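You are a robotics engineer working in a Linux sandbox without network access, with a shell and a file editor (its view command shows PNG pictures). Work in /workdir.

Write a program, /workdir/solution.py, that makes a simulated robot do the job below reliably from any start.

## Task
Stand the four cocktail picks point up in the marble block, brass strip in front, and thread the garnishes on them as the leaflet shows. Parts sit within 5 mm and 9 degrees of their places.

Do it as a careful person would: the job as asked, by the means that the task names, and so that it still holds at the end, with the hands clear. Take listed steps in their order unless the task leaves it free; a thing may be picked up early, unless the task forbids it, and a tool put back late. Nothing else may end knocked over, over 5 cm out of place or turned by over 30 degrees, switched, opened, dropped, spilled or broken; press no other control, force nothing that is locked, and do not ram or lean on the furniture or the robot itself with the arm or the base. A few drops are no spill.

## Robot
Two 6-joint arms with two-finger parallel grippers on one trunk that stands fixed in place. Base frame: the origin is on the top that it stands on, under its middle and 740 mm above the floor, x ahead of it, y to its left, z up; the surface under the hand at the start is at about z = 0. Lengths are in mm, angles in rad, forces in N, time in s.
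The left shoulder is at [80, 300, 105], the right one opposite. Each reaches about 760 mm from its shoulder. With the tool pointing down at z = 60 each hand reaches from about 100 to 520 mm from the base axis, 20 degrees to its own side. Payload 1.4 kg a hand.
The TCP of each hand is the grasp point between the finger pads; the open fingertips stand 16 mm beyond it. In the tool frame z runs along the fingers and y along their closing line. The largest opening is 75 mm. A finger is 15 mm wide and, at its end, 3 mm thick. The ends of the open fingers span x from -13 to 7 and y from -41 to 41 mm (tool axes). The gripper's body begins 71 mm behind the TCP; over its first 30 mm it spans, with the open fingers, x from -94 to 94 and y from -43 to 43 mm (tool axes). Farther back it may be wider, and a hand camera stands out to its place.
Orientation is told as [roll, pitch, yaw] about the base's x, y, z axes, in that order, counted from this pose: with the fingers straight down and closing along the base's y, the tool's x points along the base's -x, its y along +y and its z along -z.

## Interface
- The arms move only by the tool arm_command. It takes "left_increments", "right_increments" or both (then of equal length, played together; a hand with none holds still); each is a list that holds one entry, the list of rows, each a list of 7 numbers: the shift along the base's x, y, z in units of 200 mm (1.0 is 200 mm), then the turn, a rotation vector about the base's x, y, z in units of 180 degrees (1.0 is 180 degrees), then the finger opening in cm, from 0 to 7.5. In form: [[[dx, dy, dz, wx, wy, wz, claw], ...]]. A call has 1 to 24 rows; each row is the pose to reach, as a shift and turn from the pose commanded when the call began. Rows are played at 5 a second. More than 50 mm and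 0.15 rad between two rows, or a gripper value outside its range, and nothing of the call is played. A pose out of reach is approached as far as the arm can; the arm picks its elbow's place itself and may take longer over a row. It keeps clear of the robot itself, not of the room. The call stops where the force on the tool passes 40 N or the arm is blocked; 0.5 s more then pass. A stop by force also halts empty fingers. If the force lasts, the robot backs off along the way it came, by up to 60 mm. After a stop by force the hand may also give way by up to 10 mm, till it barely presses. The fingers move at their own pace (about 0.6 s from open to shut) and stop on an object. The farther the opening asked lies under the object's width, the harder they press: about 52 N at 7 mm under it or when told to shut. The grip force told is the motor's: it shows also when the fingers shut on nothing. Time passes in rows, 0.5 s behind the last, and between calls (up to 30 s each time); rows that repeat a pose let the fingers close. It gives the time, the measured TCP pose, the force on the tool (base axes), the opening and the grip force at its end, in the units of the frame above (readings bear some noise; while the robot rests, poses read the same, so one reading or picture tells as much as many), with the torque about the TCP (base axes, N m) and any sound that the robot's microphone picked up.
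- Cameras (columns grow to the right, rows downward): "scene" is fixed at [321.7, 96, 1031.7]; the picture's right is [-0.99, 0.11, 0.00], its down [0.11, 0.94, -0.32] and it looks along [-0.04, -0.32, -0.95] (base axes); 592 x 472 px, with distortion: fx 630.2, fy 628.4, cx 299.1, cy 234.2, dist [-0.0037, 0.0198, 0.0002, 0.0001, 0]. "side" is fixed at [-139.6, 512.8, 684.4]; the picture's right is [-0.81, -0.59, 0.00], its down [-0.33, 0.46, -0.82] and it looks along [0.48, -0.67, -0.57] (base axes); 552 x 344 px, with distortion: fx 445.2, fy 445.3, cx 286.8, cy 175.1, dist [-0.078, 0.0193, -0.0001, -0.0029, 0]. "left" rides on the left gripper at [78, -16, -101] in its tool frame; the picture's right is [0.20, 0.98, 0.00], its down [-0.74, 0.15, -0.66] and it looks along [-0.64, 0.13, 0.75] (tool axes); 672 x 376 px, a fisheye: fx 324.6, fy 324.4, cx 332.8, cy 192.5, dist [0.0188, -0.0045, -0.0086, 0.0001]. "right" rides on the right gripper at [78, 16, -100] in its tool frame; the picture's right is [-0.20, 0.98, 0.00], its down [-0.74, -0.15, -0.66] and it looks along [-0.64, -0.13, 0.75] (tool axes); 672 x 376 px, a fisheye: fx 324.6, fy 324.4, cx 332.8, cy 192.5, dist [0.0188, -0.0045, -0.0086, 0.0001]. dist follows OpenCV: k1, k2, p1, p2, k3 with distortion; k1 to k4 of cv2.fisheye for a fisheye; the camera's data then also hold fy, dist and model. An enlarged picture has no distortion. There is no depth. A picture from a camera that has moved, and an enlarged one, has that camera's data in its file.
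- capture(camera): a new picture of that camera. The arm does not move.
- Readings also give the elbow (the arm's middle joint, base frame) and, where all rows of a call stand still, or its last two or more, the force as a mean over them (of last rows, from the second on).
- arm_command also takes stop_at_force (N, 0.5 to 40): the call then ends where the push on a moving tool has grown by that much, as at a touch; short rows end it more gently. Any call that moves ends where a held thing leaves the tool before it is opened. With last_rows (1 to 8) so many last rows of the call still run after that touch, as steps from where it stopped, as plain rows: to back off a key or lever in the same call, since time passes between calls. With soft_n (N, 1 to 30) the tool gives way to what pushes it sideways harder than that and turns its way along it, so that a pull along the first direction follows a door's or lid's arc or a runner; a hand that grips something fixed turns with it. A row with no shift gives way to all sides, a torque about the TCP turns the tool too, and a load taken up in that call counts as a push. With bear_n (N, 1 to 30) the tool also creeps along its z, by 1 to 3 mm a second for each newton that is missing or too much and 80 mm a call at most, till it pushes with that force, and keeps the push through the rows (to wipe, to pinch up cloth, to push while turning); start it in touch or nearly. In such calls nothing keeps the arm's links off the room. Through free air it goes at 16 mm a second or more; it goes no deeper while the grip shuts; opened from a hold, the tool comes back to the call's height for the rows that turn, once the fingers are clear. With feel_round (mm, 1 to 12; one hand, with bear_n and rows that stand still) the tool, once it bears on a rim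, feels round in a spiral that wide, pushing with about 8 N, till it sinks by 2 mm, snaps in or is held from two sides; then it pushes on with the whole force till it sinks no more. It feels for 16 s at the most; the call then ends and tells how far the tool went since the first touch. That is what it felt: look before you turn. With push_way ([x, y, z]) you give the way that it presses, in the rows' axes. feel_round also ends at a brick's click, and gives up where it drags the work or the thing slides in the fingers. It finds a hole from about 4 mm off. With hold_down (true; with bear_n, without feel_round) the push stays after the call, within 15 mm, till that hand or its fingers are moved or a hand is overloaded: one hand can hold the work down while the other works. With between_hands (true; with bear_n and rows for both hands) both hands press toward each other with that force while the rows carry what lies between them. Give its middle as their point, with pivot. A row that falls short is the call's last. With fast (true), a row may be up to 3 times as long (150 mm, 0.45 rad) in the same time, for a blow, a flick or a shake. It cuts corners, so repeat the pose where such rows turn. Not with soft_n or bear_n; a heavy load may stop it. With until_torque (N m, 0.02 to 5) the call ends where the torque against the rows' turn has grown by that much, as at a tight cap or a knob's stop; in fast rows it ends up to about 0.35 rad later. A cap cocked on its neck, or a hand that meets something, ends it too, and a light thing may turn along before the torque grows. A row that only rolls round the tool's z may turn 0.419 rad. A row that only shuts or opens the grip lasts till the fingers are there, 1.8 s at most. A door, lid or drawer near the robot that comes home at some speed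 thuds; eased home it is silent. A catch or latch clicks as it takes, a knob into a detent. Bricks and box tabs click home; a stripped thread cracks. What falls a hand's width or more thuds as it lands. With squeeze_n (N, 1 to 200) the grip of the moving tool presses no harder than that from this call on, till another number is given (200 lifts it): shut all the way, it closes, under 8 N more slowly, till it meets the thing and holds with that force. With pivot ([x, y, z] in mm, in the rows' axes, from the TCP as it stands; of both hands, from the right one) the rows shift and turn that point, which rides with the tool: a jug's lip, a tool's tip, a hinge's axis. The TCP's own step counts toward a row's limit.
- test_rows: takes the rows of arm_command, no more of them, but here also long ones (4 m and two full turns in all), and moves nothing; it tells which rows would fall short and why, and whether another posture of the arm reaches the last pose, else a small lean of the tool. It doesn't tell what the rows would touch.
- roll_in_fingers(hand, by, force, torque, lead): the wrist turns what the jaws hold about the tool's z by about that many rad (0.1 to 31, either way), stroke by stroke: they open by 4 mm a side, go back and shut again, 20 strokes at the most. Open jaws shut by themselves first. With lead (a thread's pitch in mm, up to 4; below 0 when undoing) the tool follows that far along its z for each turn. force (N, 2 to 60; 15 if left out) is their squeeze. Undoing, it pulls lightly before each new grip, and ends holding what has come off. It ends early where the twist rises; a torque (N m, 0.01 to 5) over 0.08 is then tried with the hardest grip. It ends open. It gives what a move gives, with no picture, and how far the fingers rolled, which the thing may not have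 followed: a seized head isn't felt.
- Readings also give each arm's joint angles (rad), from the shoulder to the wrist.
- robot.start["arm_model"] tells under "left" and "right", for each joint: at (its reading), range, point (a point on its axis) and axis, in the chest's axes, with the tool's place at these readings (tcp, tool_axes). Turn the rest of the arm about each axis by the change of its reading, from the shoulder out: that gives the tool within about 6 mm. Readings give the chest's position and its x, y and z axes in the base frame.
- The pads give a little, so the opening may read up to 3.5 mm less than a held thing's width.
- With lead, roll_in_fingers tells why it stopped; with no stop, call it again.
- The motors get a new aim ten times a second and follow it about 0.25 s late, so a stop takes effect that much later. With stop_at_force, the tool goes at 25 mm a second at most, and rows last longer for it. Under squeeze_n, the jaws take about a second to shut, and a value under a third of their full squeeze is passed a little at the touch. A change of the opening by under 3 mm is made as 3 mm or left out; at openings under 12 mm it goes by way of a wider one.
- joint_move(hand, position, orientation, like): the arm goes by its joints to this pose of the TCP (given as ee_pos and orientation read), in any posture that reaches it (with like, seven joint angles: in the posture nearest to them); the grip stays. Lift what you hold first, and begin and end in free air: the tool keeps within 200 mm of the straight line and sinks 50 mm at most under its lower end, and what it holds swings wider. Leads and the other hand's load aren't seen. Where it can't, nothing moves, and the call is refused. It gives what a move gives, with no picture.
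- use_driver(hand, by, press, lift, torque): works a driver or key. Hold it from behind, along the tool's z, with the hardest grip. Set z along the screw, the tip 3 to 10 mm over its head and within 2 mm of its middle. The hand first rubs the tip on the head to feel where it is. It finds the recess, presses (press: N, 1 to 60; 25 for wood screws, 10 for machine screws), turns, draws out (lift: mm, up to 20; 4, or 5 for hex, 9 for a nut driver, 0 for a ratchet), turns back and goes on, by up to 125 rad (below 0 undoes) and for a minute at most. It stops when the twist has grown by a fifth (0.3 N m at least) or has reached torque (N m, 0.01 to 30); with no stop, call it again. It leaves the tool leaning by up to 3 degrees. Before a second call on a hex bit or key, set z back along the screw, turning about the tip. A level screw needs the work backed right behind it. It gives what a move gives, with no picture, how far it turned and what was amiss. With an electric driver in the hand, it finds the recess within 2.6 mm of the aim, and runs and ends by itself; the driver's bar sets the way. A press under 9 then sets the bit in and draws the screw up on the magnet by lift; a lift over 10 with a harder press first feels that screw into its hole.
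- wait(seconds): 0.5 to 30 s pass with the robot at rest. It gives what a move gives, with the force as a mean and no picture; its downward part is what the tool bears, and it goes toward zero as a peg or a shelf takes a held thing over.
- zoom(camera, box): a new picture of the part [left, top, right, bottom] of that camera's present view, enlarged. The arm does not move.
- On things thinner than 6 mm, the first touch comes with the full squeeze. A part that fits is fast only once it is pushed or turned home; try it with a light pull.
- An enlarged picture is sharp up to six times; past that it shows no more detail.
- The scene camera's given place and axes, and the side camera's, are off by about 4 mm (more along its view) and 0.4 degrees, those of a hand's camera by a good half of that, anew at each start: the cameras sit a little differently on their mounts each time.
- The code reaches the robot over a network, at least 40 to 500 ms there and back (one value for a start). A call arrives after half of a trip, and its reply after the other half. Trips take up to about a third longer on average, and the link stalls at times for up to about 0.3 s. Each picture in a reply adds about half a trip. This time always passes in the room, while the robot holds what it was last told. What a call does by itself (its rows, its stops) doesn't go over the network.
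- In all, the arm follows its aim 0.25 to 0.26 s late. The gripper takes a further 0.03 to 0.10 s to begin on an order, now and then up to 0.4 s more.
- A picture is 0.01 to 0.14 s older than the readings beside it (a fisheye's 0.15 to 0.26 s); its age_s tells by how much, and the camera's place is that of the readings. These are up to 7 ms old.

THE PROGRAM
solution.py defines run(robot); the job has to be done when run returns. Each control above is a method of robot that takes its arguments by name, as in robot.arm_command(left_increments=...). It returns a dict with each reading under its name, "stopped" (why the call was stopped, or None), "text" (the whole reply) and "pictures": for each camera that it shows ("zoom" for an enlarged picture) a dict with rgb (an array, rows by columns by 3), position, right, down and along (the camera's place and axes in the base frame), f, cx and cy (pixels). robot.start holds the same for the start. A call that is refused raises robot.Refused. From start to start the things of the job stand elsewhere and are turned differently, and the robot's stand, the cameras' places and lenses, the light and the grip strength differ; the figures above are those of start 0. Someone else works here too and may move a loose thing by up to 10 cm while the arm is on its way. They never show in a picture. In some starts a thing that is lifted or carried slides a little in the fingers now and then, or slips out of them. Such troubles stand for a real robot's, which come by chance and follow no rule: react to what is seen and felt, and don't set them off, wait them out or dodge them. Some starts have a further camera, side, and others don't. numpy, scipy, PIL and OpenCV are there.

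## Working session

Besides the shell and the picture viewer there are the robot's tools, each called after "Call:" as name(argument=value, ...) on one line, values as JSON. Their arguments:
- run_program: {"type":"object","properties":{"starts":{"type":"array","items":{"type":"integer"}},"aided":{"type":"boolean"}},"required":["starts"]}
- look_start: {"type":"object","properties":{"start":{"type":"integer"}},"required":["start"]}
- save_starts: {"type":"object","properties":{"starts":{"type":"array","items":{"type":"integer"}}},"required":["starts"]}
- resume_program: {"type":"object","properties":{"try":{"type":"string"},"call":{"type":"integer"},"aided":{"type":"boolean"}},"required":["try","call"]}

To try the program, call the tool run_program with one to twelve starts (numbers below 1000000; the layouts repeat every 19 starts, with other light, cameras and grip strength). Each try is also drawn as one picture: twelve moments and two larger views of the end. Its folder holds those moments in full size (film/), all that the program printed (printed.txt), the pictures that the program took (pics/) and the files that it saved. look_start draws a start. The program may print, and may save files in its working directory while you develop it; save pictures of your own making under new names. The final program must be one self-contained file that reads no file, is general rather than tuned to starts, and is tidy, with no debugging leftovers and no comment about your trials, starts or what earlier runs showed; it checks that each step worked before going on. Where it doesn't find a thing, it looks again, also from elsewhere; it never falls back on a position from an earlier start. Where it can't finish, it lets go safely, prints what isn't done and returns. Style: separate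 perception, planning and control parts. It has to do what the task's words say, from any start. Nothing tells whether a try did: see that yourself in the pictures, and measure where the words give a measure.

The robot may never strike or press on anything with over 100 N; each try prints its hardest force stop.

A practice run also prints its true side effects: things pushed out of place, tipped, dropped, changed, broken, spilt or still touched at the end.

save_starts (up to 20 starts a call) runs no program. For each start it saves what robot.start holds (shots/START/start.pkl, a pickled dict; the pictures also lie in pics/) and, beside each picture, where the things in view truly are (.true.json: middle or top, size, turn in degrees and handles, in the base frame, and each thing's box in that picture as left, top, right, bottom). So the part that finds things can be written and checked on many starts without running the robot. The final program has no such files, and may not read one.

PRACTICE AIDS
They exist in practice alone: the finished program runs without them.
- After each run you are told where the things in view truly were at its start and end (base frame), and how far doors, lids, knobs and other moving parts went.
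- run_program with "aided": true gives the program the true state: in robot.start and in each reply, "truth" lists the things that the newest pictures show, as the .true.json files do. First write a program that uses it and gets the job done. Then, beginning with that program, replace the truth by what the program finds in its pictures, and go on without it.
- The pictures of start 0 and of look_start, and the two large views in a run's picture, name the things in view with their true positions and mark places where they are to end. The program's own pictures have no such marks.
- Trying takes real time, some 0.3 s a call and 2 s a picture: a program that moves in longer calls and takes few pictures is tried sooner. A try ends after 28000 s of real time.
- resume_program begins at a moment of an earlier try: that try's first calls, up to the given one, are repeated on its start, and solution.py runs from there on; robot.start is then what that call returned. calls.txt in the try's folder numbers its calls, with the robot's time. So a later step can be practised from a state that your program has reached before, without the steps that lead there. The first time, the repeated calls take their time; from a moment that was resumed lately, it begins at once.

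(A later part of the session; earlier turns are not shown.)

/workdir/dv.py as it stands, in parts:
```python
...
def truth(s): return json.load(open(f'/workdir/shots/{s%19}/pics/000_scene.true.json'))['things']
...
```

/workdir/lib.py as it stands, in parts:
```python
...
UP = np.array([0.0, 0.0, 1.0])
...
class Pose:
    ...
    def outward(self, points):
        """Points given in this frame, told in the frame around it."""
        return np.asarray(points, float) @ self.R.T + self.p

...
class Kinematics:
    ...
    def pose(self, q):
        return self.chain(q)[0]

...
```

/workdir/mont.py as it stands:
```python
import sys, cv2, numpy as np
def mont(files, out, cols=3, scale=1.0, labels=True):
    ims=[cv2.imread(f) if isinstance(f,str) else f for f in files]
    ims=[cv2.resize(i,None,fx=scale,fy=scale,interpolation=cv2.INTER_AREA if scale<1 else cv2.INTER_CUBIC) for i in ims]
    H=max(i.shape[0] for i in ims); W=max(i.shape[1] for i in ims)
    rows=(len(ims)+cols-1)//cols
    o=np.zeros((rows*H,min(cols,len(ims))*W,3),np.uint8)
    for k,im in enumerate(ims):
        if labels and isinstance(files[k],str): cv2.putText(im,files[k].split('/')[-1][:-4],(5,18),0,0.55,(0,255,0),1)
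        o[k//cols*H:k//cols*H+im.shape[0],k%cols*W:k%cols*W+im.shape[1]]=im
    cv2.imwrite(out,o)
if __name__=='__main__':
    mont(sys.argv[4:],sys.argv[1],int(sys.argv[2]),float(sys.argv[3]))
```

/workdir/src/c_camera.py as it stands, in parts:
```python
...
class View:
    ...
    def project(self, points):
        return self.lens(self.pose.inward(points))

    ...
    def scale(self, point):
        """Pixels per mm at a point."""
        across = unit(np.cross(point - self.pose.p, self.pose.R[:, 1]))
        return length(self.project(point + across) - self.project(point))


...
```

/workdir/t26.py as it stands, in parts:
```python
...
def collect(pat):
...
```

View /workdir/v/a.png

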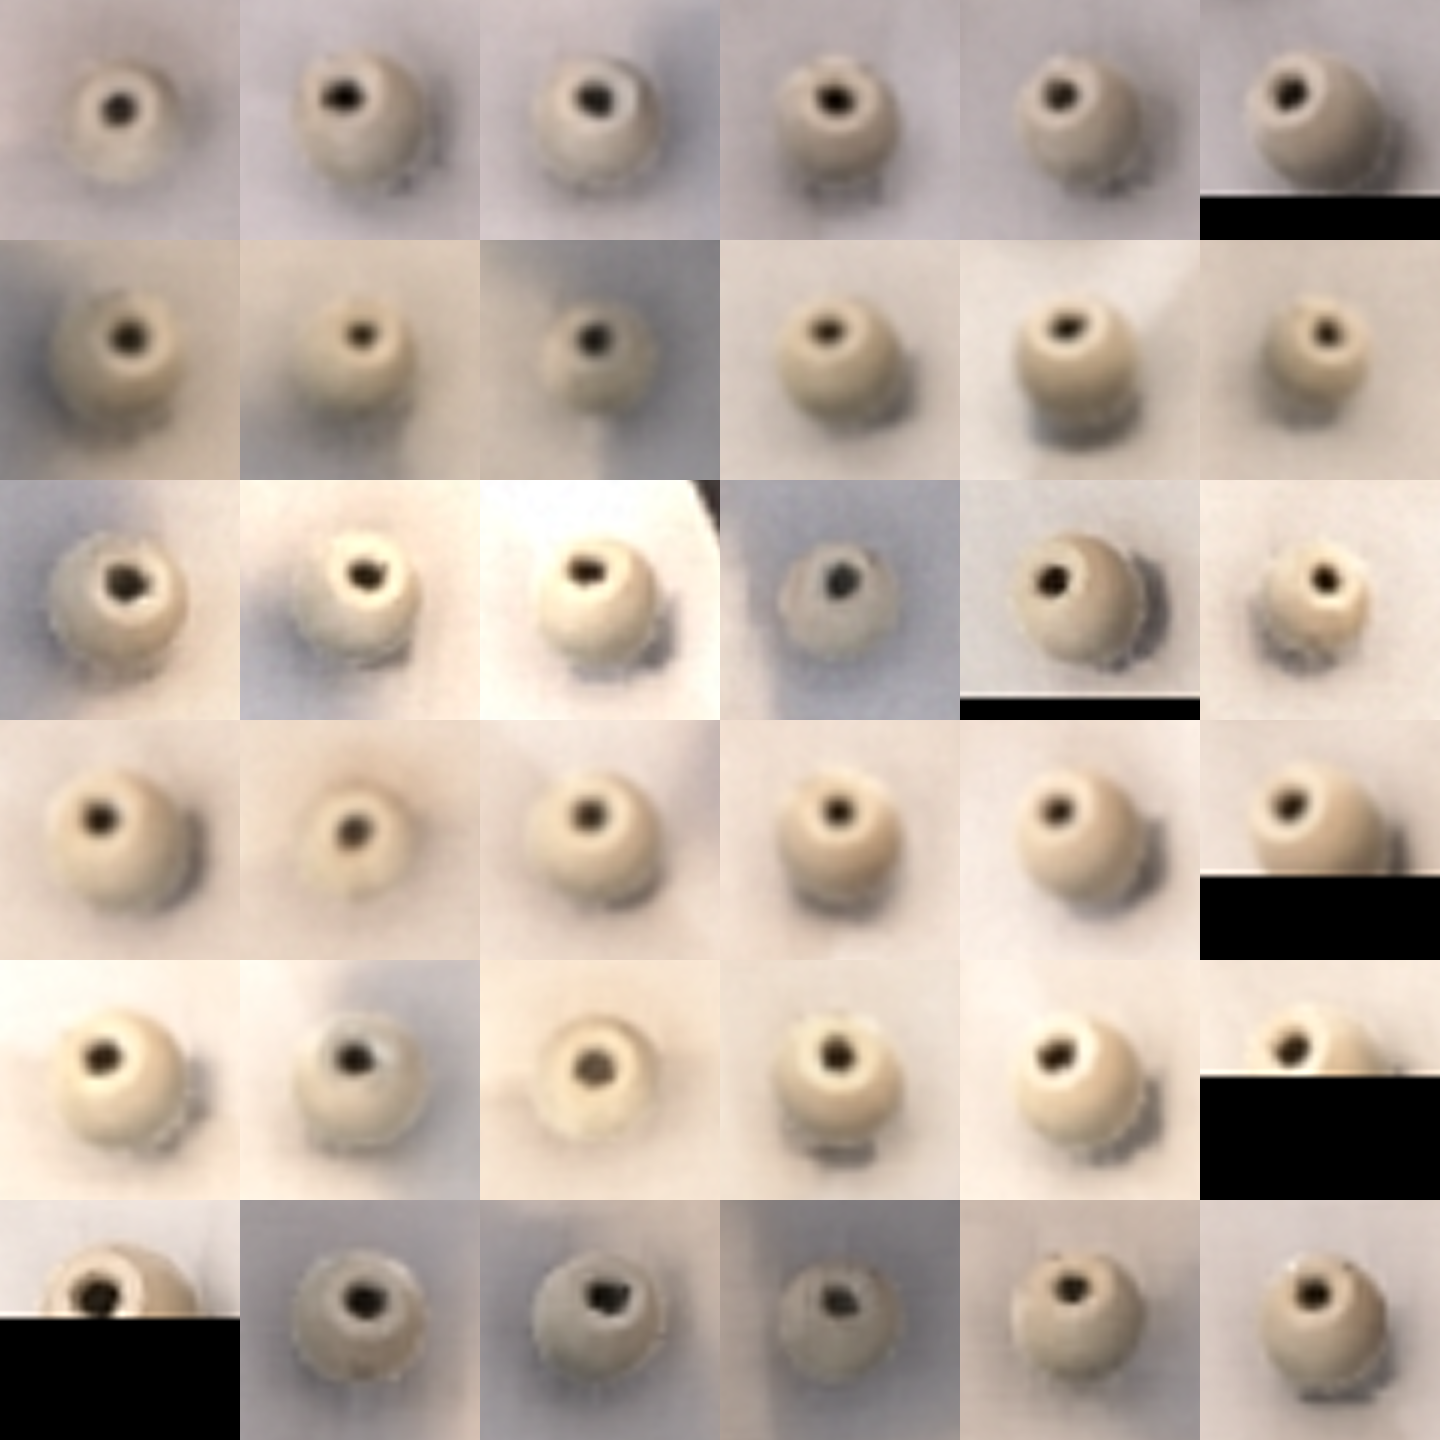

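```bash
cd /workdir && cat t26.py; cat > t29.py <<'EOF'
from t26 import *
A=collect('014'); ims=[]
for name,L in A.items():
    if name=='pick': continue
    for x in L[::max(1,len(L)//3)][:3]:
      for j in (3,5):
        v,t,_=x[j]; c=t.pose.outward(t.shape.height*.6*UP); u=v.project(c); k=230/v.scale(c)/max(30,t.shape.width*1.15); M=np.array([[k,0,-k*u[0]+120],[0,k,-k*u[1]+120]])
        ims.append(cv2.warpAffine(v.rgb[:,:,::-1].copy(),M,(240,240),flags=cv2.INTER_CUBIC)[::-1,::-1].copy())
mont(ims,'v/a.png',6,1)
EOF
python3 t29.py
```

```text
from t21 import *
import glob,os
def collect(pat):
    A={}
    for d in sorted(glob.glob(f'runs/{pat}*')):
        r=Run(os.path.basename(d)); F=r.fits
        for i in range(len(F)-3):
            if [F[i+j][0]['by'] for j in range(3)]==['remeasure','remeasure','check_hand'] and F[i][0]['before'][0]!='pick':
                ob=lambda j:(r.view(F[j][0]['views'][0]),thing(F[j][1]['after']),[thing(x) for x in F[j][0]['others']])
                A.setdefault(F[i][0]['before'][0],[]).append((d[9:],thing(F[i][0]['before']),ob(i),ob(i+1),ob(i+2),ob(i+4)))
    return A
if __name__=='__main__':
  A=collect('014'); P0['lime wheel'].update(r1=19.3,r2=16); P0['olive'].update(b=1,h=24.2)
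  for name in list(A)[int(sys.argv[1])::2]:
    L=A[name]; O=[(v,loosened(t._replace(doubt=0),3,3,0.03,0.003),o) for x in L for v,t,o in x[2:4]]
    p,T,tr,res=fit(name,P0[name],[k for k in P0[name] if k!='R'],O)
    dep=np.array([(t.pose.p-L[i//2][1].pose.p)[2]/(t.pose.p-O[i][0].pose.p)[2] for i,t in enumerate(T)]).reshape(-1,2)
    print(name,show(p),tr.mean().round(2),res.mean().round(3),'model too large %',(100*dep.mean(0)),100*dep.std(0),flush=True)
    for i,x in enumerate(L):
        v,t,o=x[4]; b=T[2*i+1]; H=t.pose.R
        t=Thing(t.shape,Pose(b.pose.p+H[:,1]*((t.pose.p-b.pose.p)@H[:,1]),H),np.diag([0.3,1,0.05,.01,.01,.02*bool(t.shape.yaws)])**2)
        q,U,tr,res=fit(name,dict(p,sx=1,sy=min(1,(v.opening+.5)/t.shape.width),sz=1),['sx','sy','sz'],[(v,t,o)]); print('   ',x[0],v.n,v.opening,round(v.opening/2/p['R'],3),show({k:q[k] for k in ('sx','sy','sz')}),tr,res,(U[0].pose.p-b.pose.p)@H)
```

View /workdir/v/a.png

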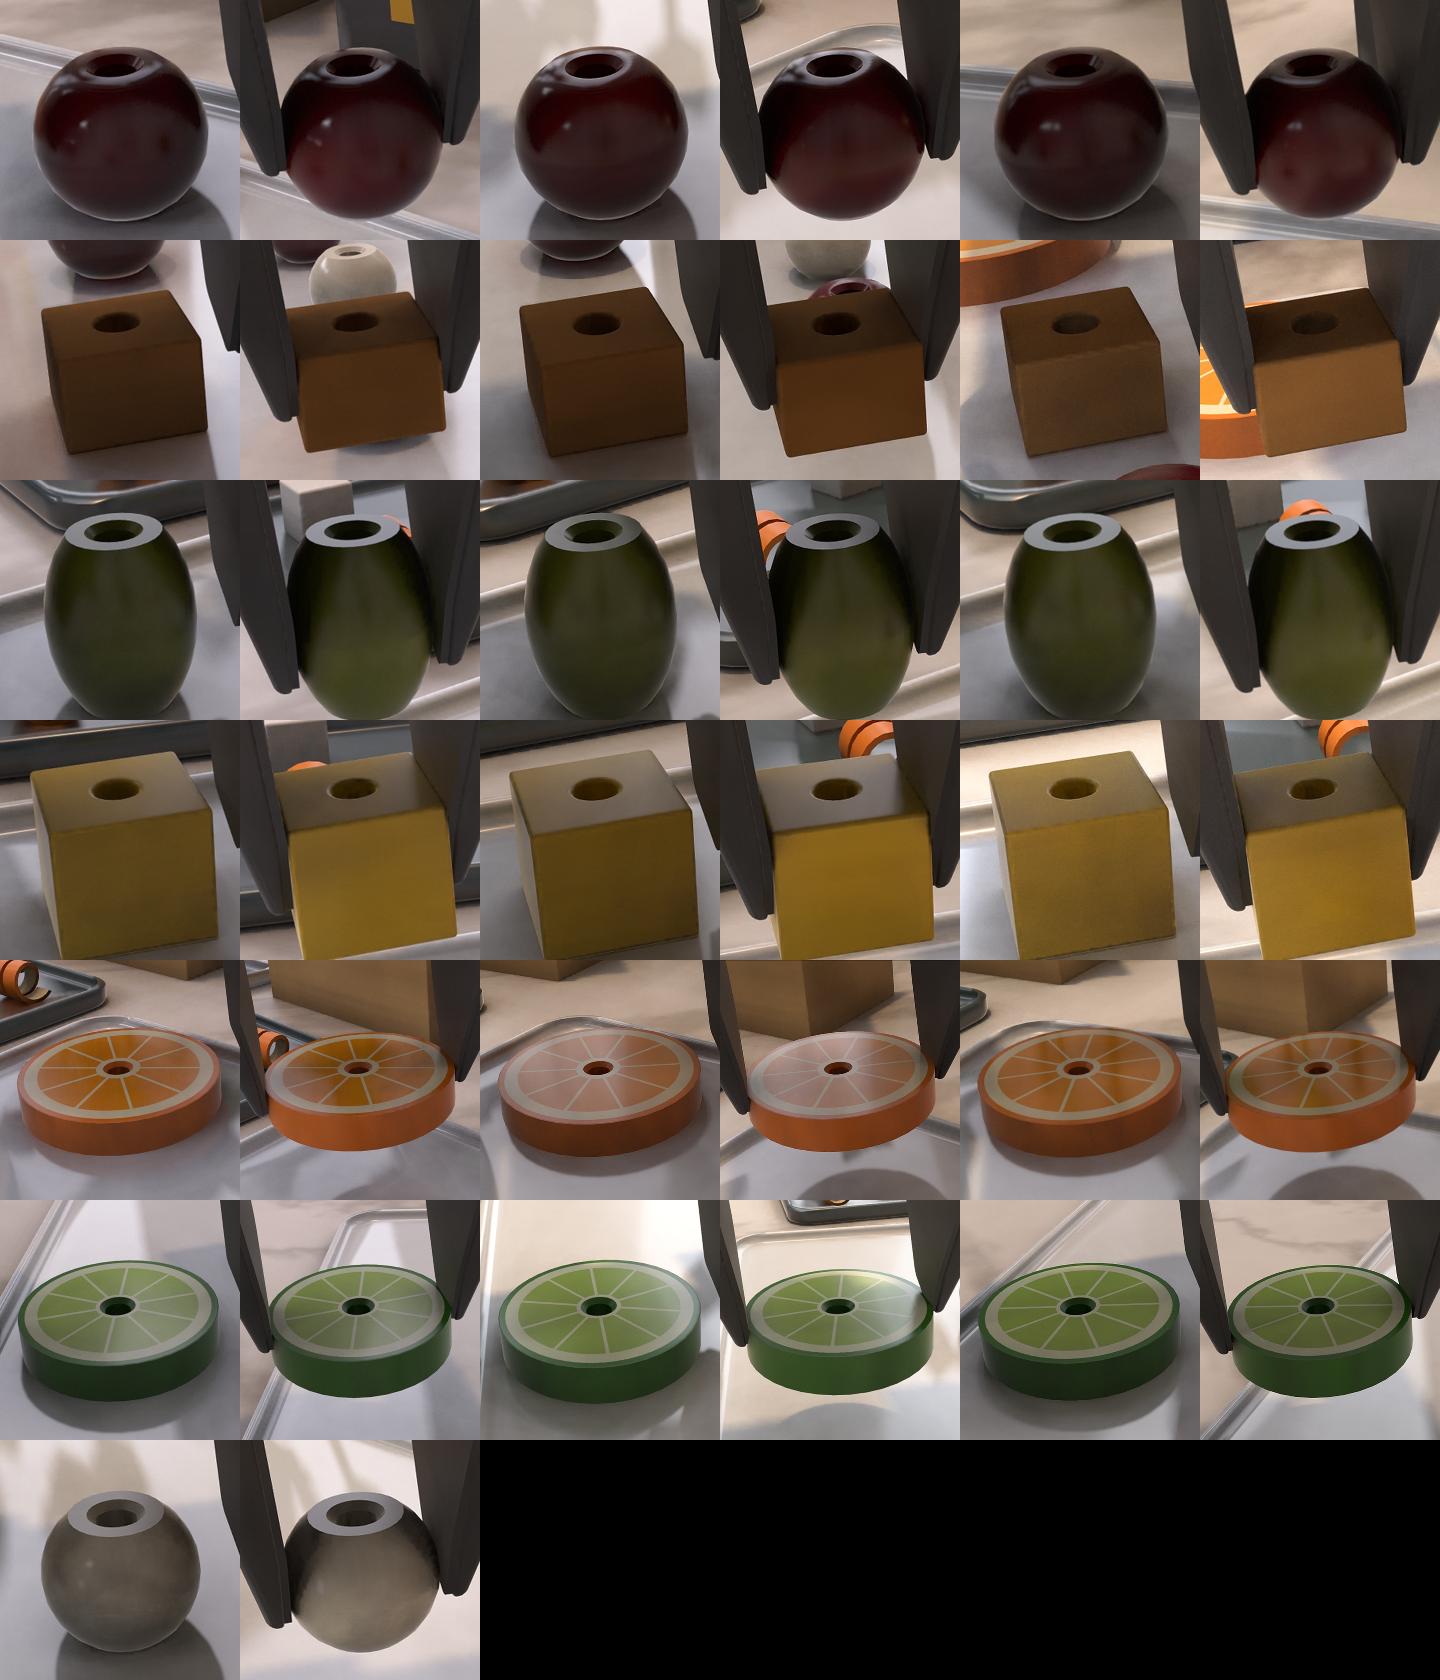

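```bash
cd /workdir && cat > t30.py <<'EOF'
from dv import *
ims=[]
for s in range(19):
    st=pickle.load(open(f'shots/{s}/start.pkl','rb')); T=truth(s); b=[t for t in T if 'block' in t['name']][0]
    print(s,st['left_ee_pos'],st['right_ee_pos'],b['centre'],b.get('turn'),[t['centre'][:2] for t in T if 'cocktail' in t['name']], 'side' in st['pictures'])
    if 'side' in st['pictures']: ims.append(st['pictures']['side']['rgb'][:,:,::-1].copy())
mont(ims[:12],'v/a.png',3,1)
print(st['arm_model']['left'])
EOF
python3 t30.py
```

```text
0 [393.0, 295.3, 114.1] [397.5, -295.8, 119.3] [470.0, -148.0, 17.0] None [[200.0, -327.0], [241.0, -345.0], [283.0, -363.0], [324.0, -380.0]] True
1 [395.9, 295.1, 112.9] [397.2, -295.3, 119.3] [403.0, -61.0, 17.0] None [[243.0, -268.0], [287.0, -276.0], [331.0, -285.0], [375.0, -293.0]] True
2 [399.0, 295.2, 113.1] [394.6, -295.3, 121.0] [452.0, -173.0, 17.0] None [[277.0, -367.0], [322.0, -368.0], [367.0, -369.0], [412.0, -370.0]] True
3 [395.4, 295.5, 112.9] [397.1, -295.9, 119.3] [452.0, -165.0, 17.0] None [[217.0, -393.0], [261.0, -381.0], [304.0, -370.0], [347.0, -358.0]] True
4 [397.1, 295.5, 118.2] [399.4, -295.7, 124.0] [459.0, -173.0, 17.0] None [[241.0, -356.0], [285.0, -348.0], [330.0, -341.0], [374.0, -334.0]] True
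5 [396.6, 295.3, 113.0] [397.2, -295.7, 119.1] [460.0, -225.0, 17.0] None [[288.0, -426.0], [333.0, -429.0], [378.0, -431.0], [423.0, -433.0]] True
6 [397.0, 295.1, 117.1] [395.9, -295.1, 123.5] [406.0, -72.0, 17.0] None [[238.0, -346.0], [283.0, -344.0], [328.0, -341.0], [373.0, -339.0]] True
7 [393.2, 295.8, 115.3] [397.3, -295.3, 121.4] [390.0, -59.0, 17.0] None [[172.0, -319.0], [217.0, -320.0], [262.0, -320.0], [307.0, -321.0]] True
8 [397.0, 295.4, 113.0] [397.0, -295.0, 119.6] [403.0, -77.0, 17.0] None [[179.0, -339.0], [224.0, -337.0], [269.0, -335.0], [314.0, -333.0]] True
9 [397.3, 295.0, 108.2] [397.8, -297.1, 120.5] [410.0, -54.0, 17.0] None [[280.0, -353.0], [322.0, -336.0], [364.0, -320.0], [405.0, -303.0]] True
10 [396.6, 295.4, 118.8] [394.8, -295.2, 125.2] [441.0, -162.0, 17.0] None [[327.0, -440.0], [368.0, -424.0], [410.0, -407.0], [452.0, -391.0]] True
11 [396.2, 295.3, 113.2] [396.7, -295.8, 120.0] [450.0, -169.0, 17.0] None [[294.0, -360.0], [339.0, -358.0], [384.0, -357.0], [429.0, -356.0]] True
12 [397.3, 295.2, 118.3] [395.0, -295.2, 124.1] [462.0, -127.0, 17.0] None [[216.0, -337.0], [261.0, -339.0], [306.0, -341.0], [351.0, -342.0]] True
13 [398.1, 295.9, 122.8] [396.5, -295.3, 122.5] [384.0, -96.0, 17.0] None [[272.0, -316.0], [316.0, -325.0], [360.0, -335.0], [404.0, -344.0]] True
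14 [396.6, 295.2, 112.4] [397.7, -295.6, 119.0] [467.0, -102.0, 17.0] None [[318.0, -425.0], [362.0, -412.0], [405.0, -400.0], [448.0, -387.0]] True
15 [397.0, 295.1, 112.5] [397.0, -295.4, 119.4] [468.0, -241.0, 17.0] None [[339.0, -509.0], [383.0, -498.0], [426.0, -487.0], [470.0, -475.0]] True
16 [396.3, 295.8, 118.7] [397.5, -295.2, 125.0] [460.0, -154.0, 17.0] None [[253.0, -338.0], [298.0, -340.0], [343.0, -342.0], [388.0, -344.0]] True
17 [397.8, 295.7, 106.1] [399.1, -295.4, 118.9] [437.0, -143.0, 17.0] None [[311.0, -381.0], [356.0, -377.0], [401.0, -372.0], [445.0, -367.0]] True
18 [392.1, 295.0, 112.2] [398.9, -295.0, 119.1] [450.0, -135.0, 17.0] None [[167.0, -330.0], [212.0, -330.0], [257.0, -331.0], [302.0, -331.0]] True
{'at': [0.00925, 0.43982, 0.0, 1.34373, 1.39295, 1.5619, 0.00977], 'range': [[-2.58309, 3.01942], [-1.53589, 2.05949], [0.0, 0.0], [0.03491, 3.05433], [-1.53589, 1.53589], [0.03491, 3.10669], [-2.05949, 2.05949]], 'point': [[60.0, 300.0, -40.9], [80.0, 299.8, 0.0], [80.0, 299.8, 0.0], [192.4, 298.8, 238.9], [444.5, 296.4, 245.8], [481.4, 296.1, 170.5], [440.7, 296.2, 136.6]], 'axis': [[0.0, 0.0, -1.0], [0.0092, 1.0, 0.0], [0.0, 0.0, 0.0], [0.0092, 1.0, 0.0], [0.0092, 1.0, 0.0], [0.9993, -0.0092, -0.035], [0.0351, 0.0086, 0.9993]], 'slides': [False, False, False, False, False, False, False], 'tcp': [392.1, 295.0, 7.2], 'tool_axes': [[-0.9994, -0.0006, 0.0351], [-0.0009, 1.0, -0.0086], [-0.0351, -0.0086, -0.9993]]}
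```

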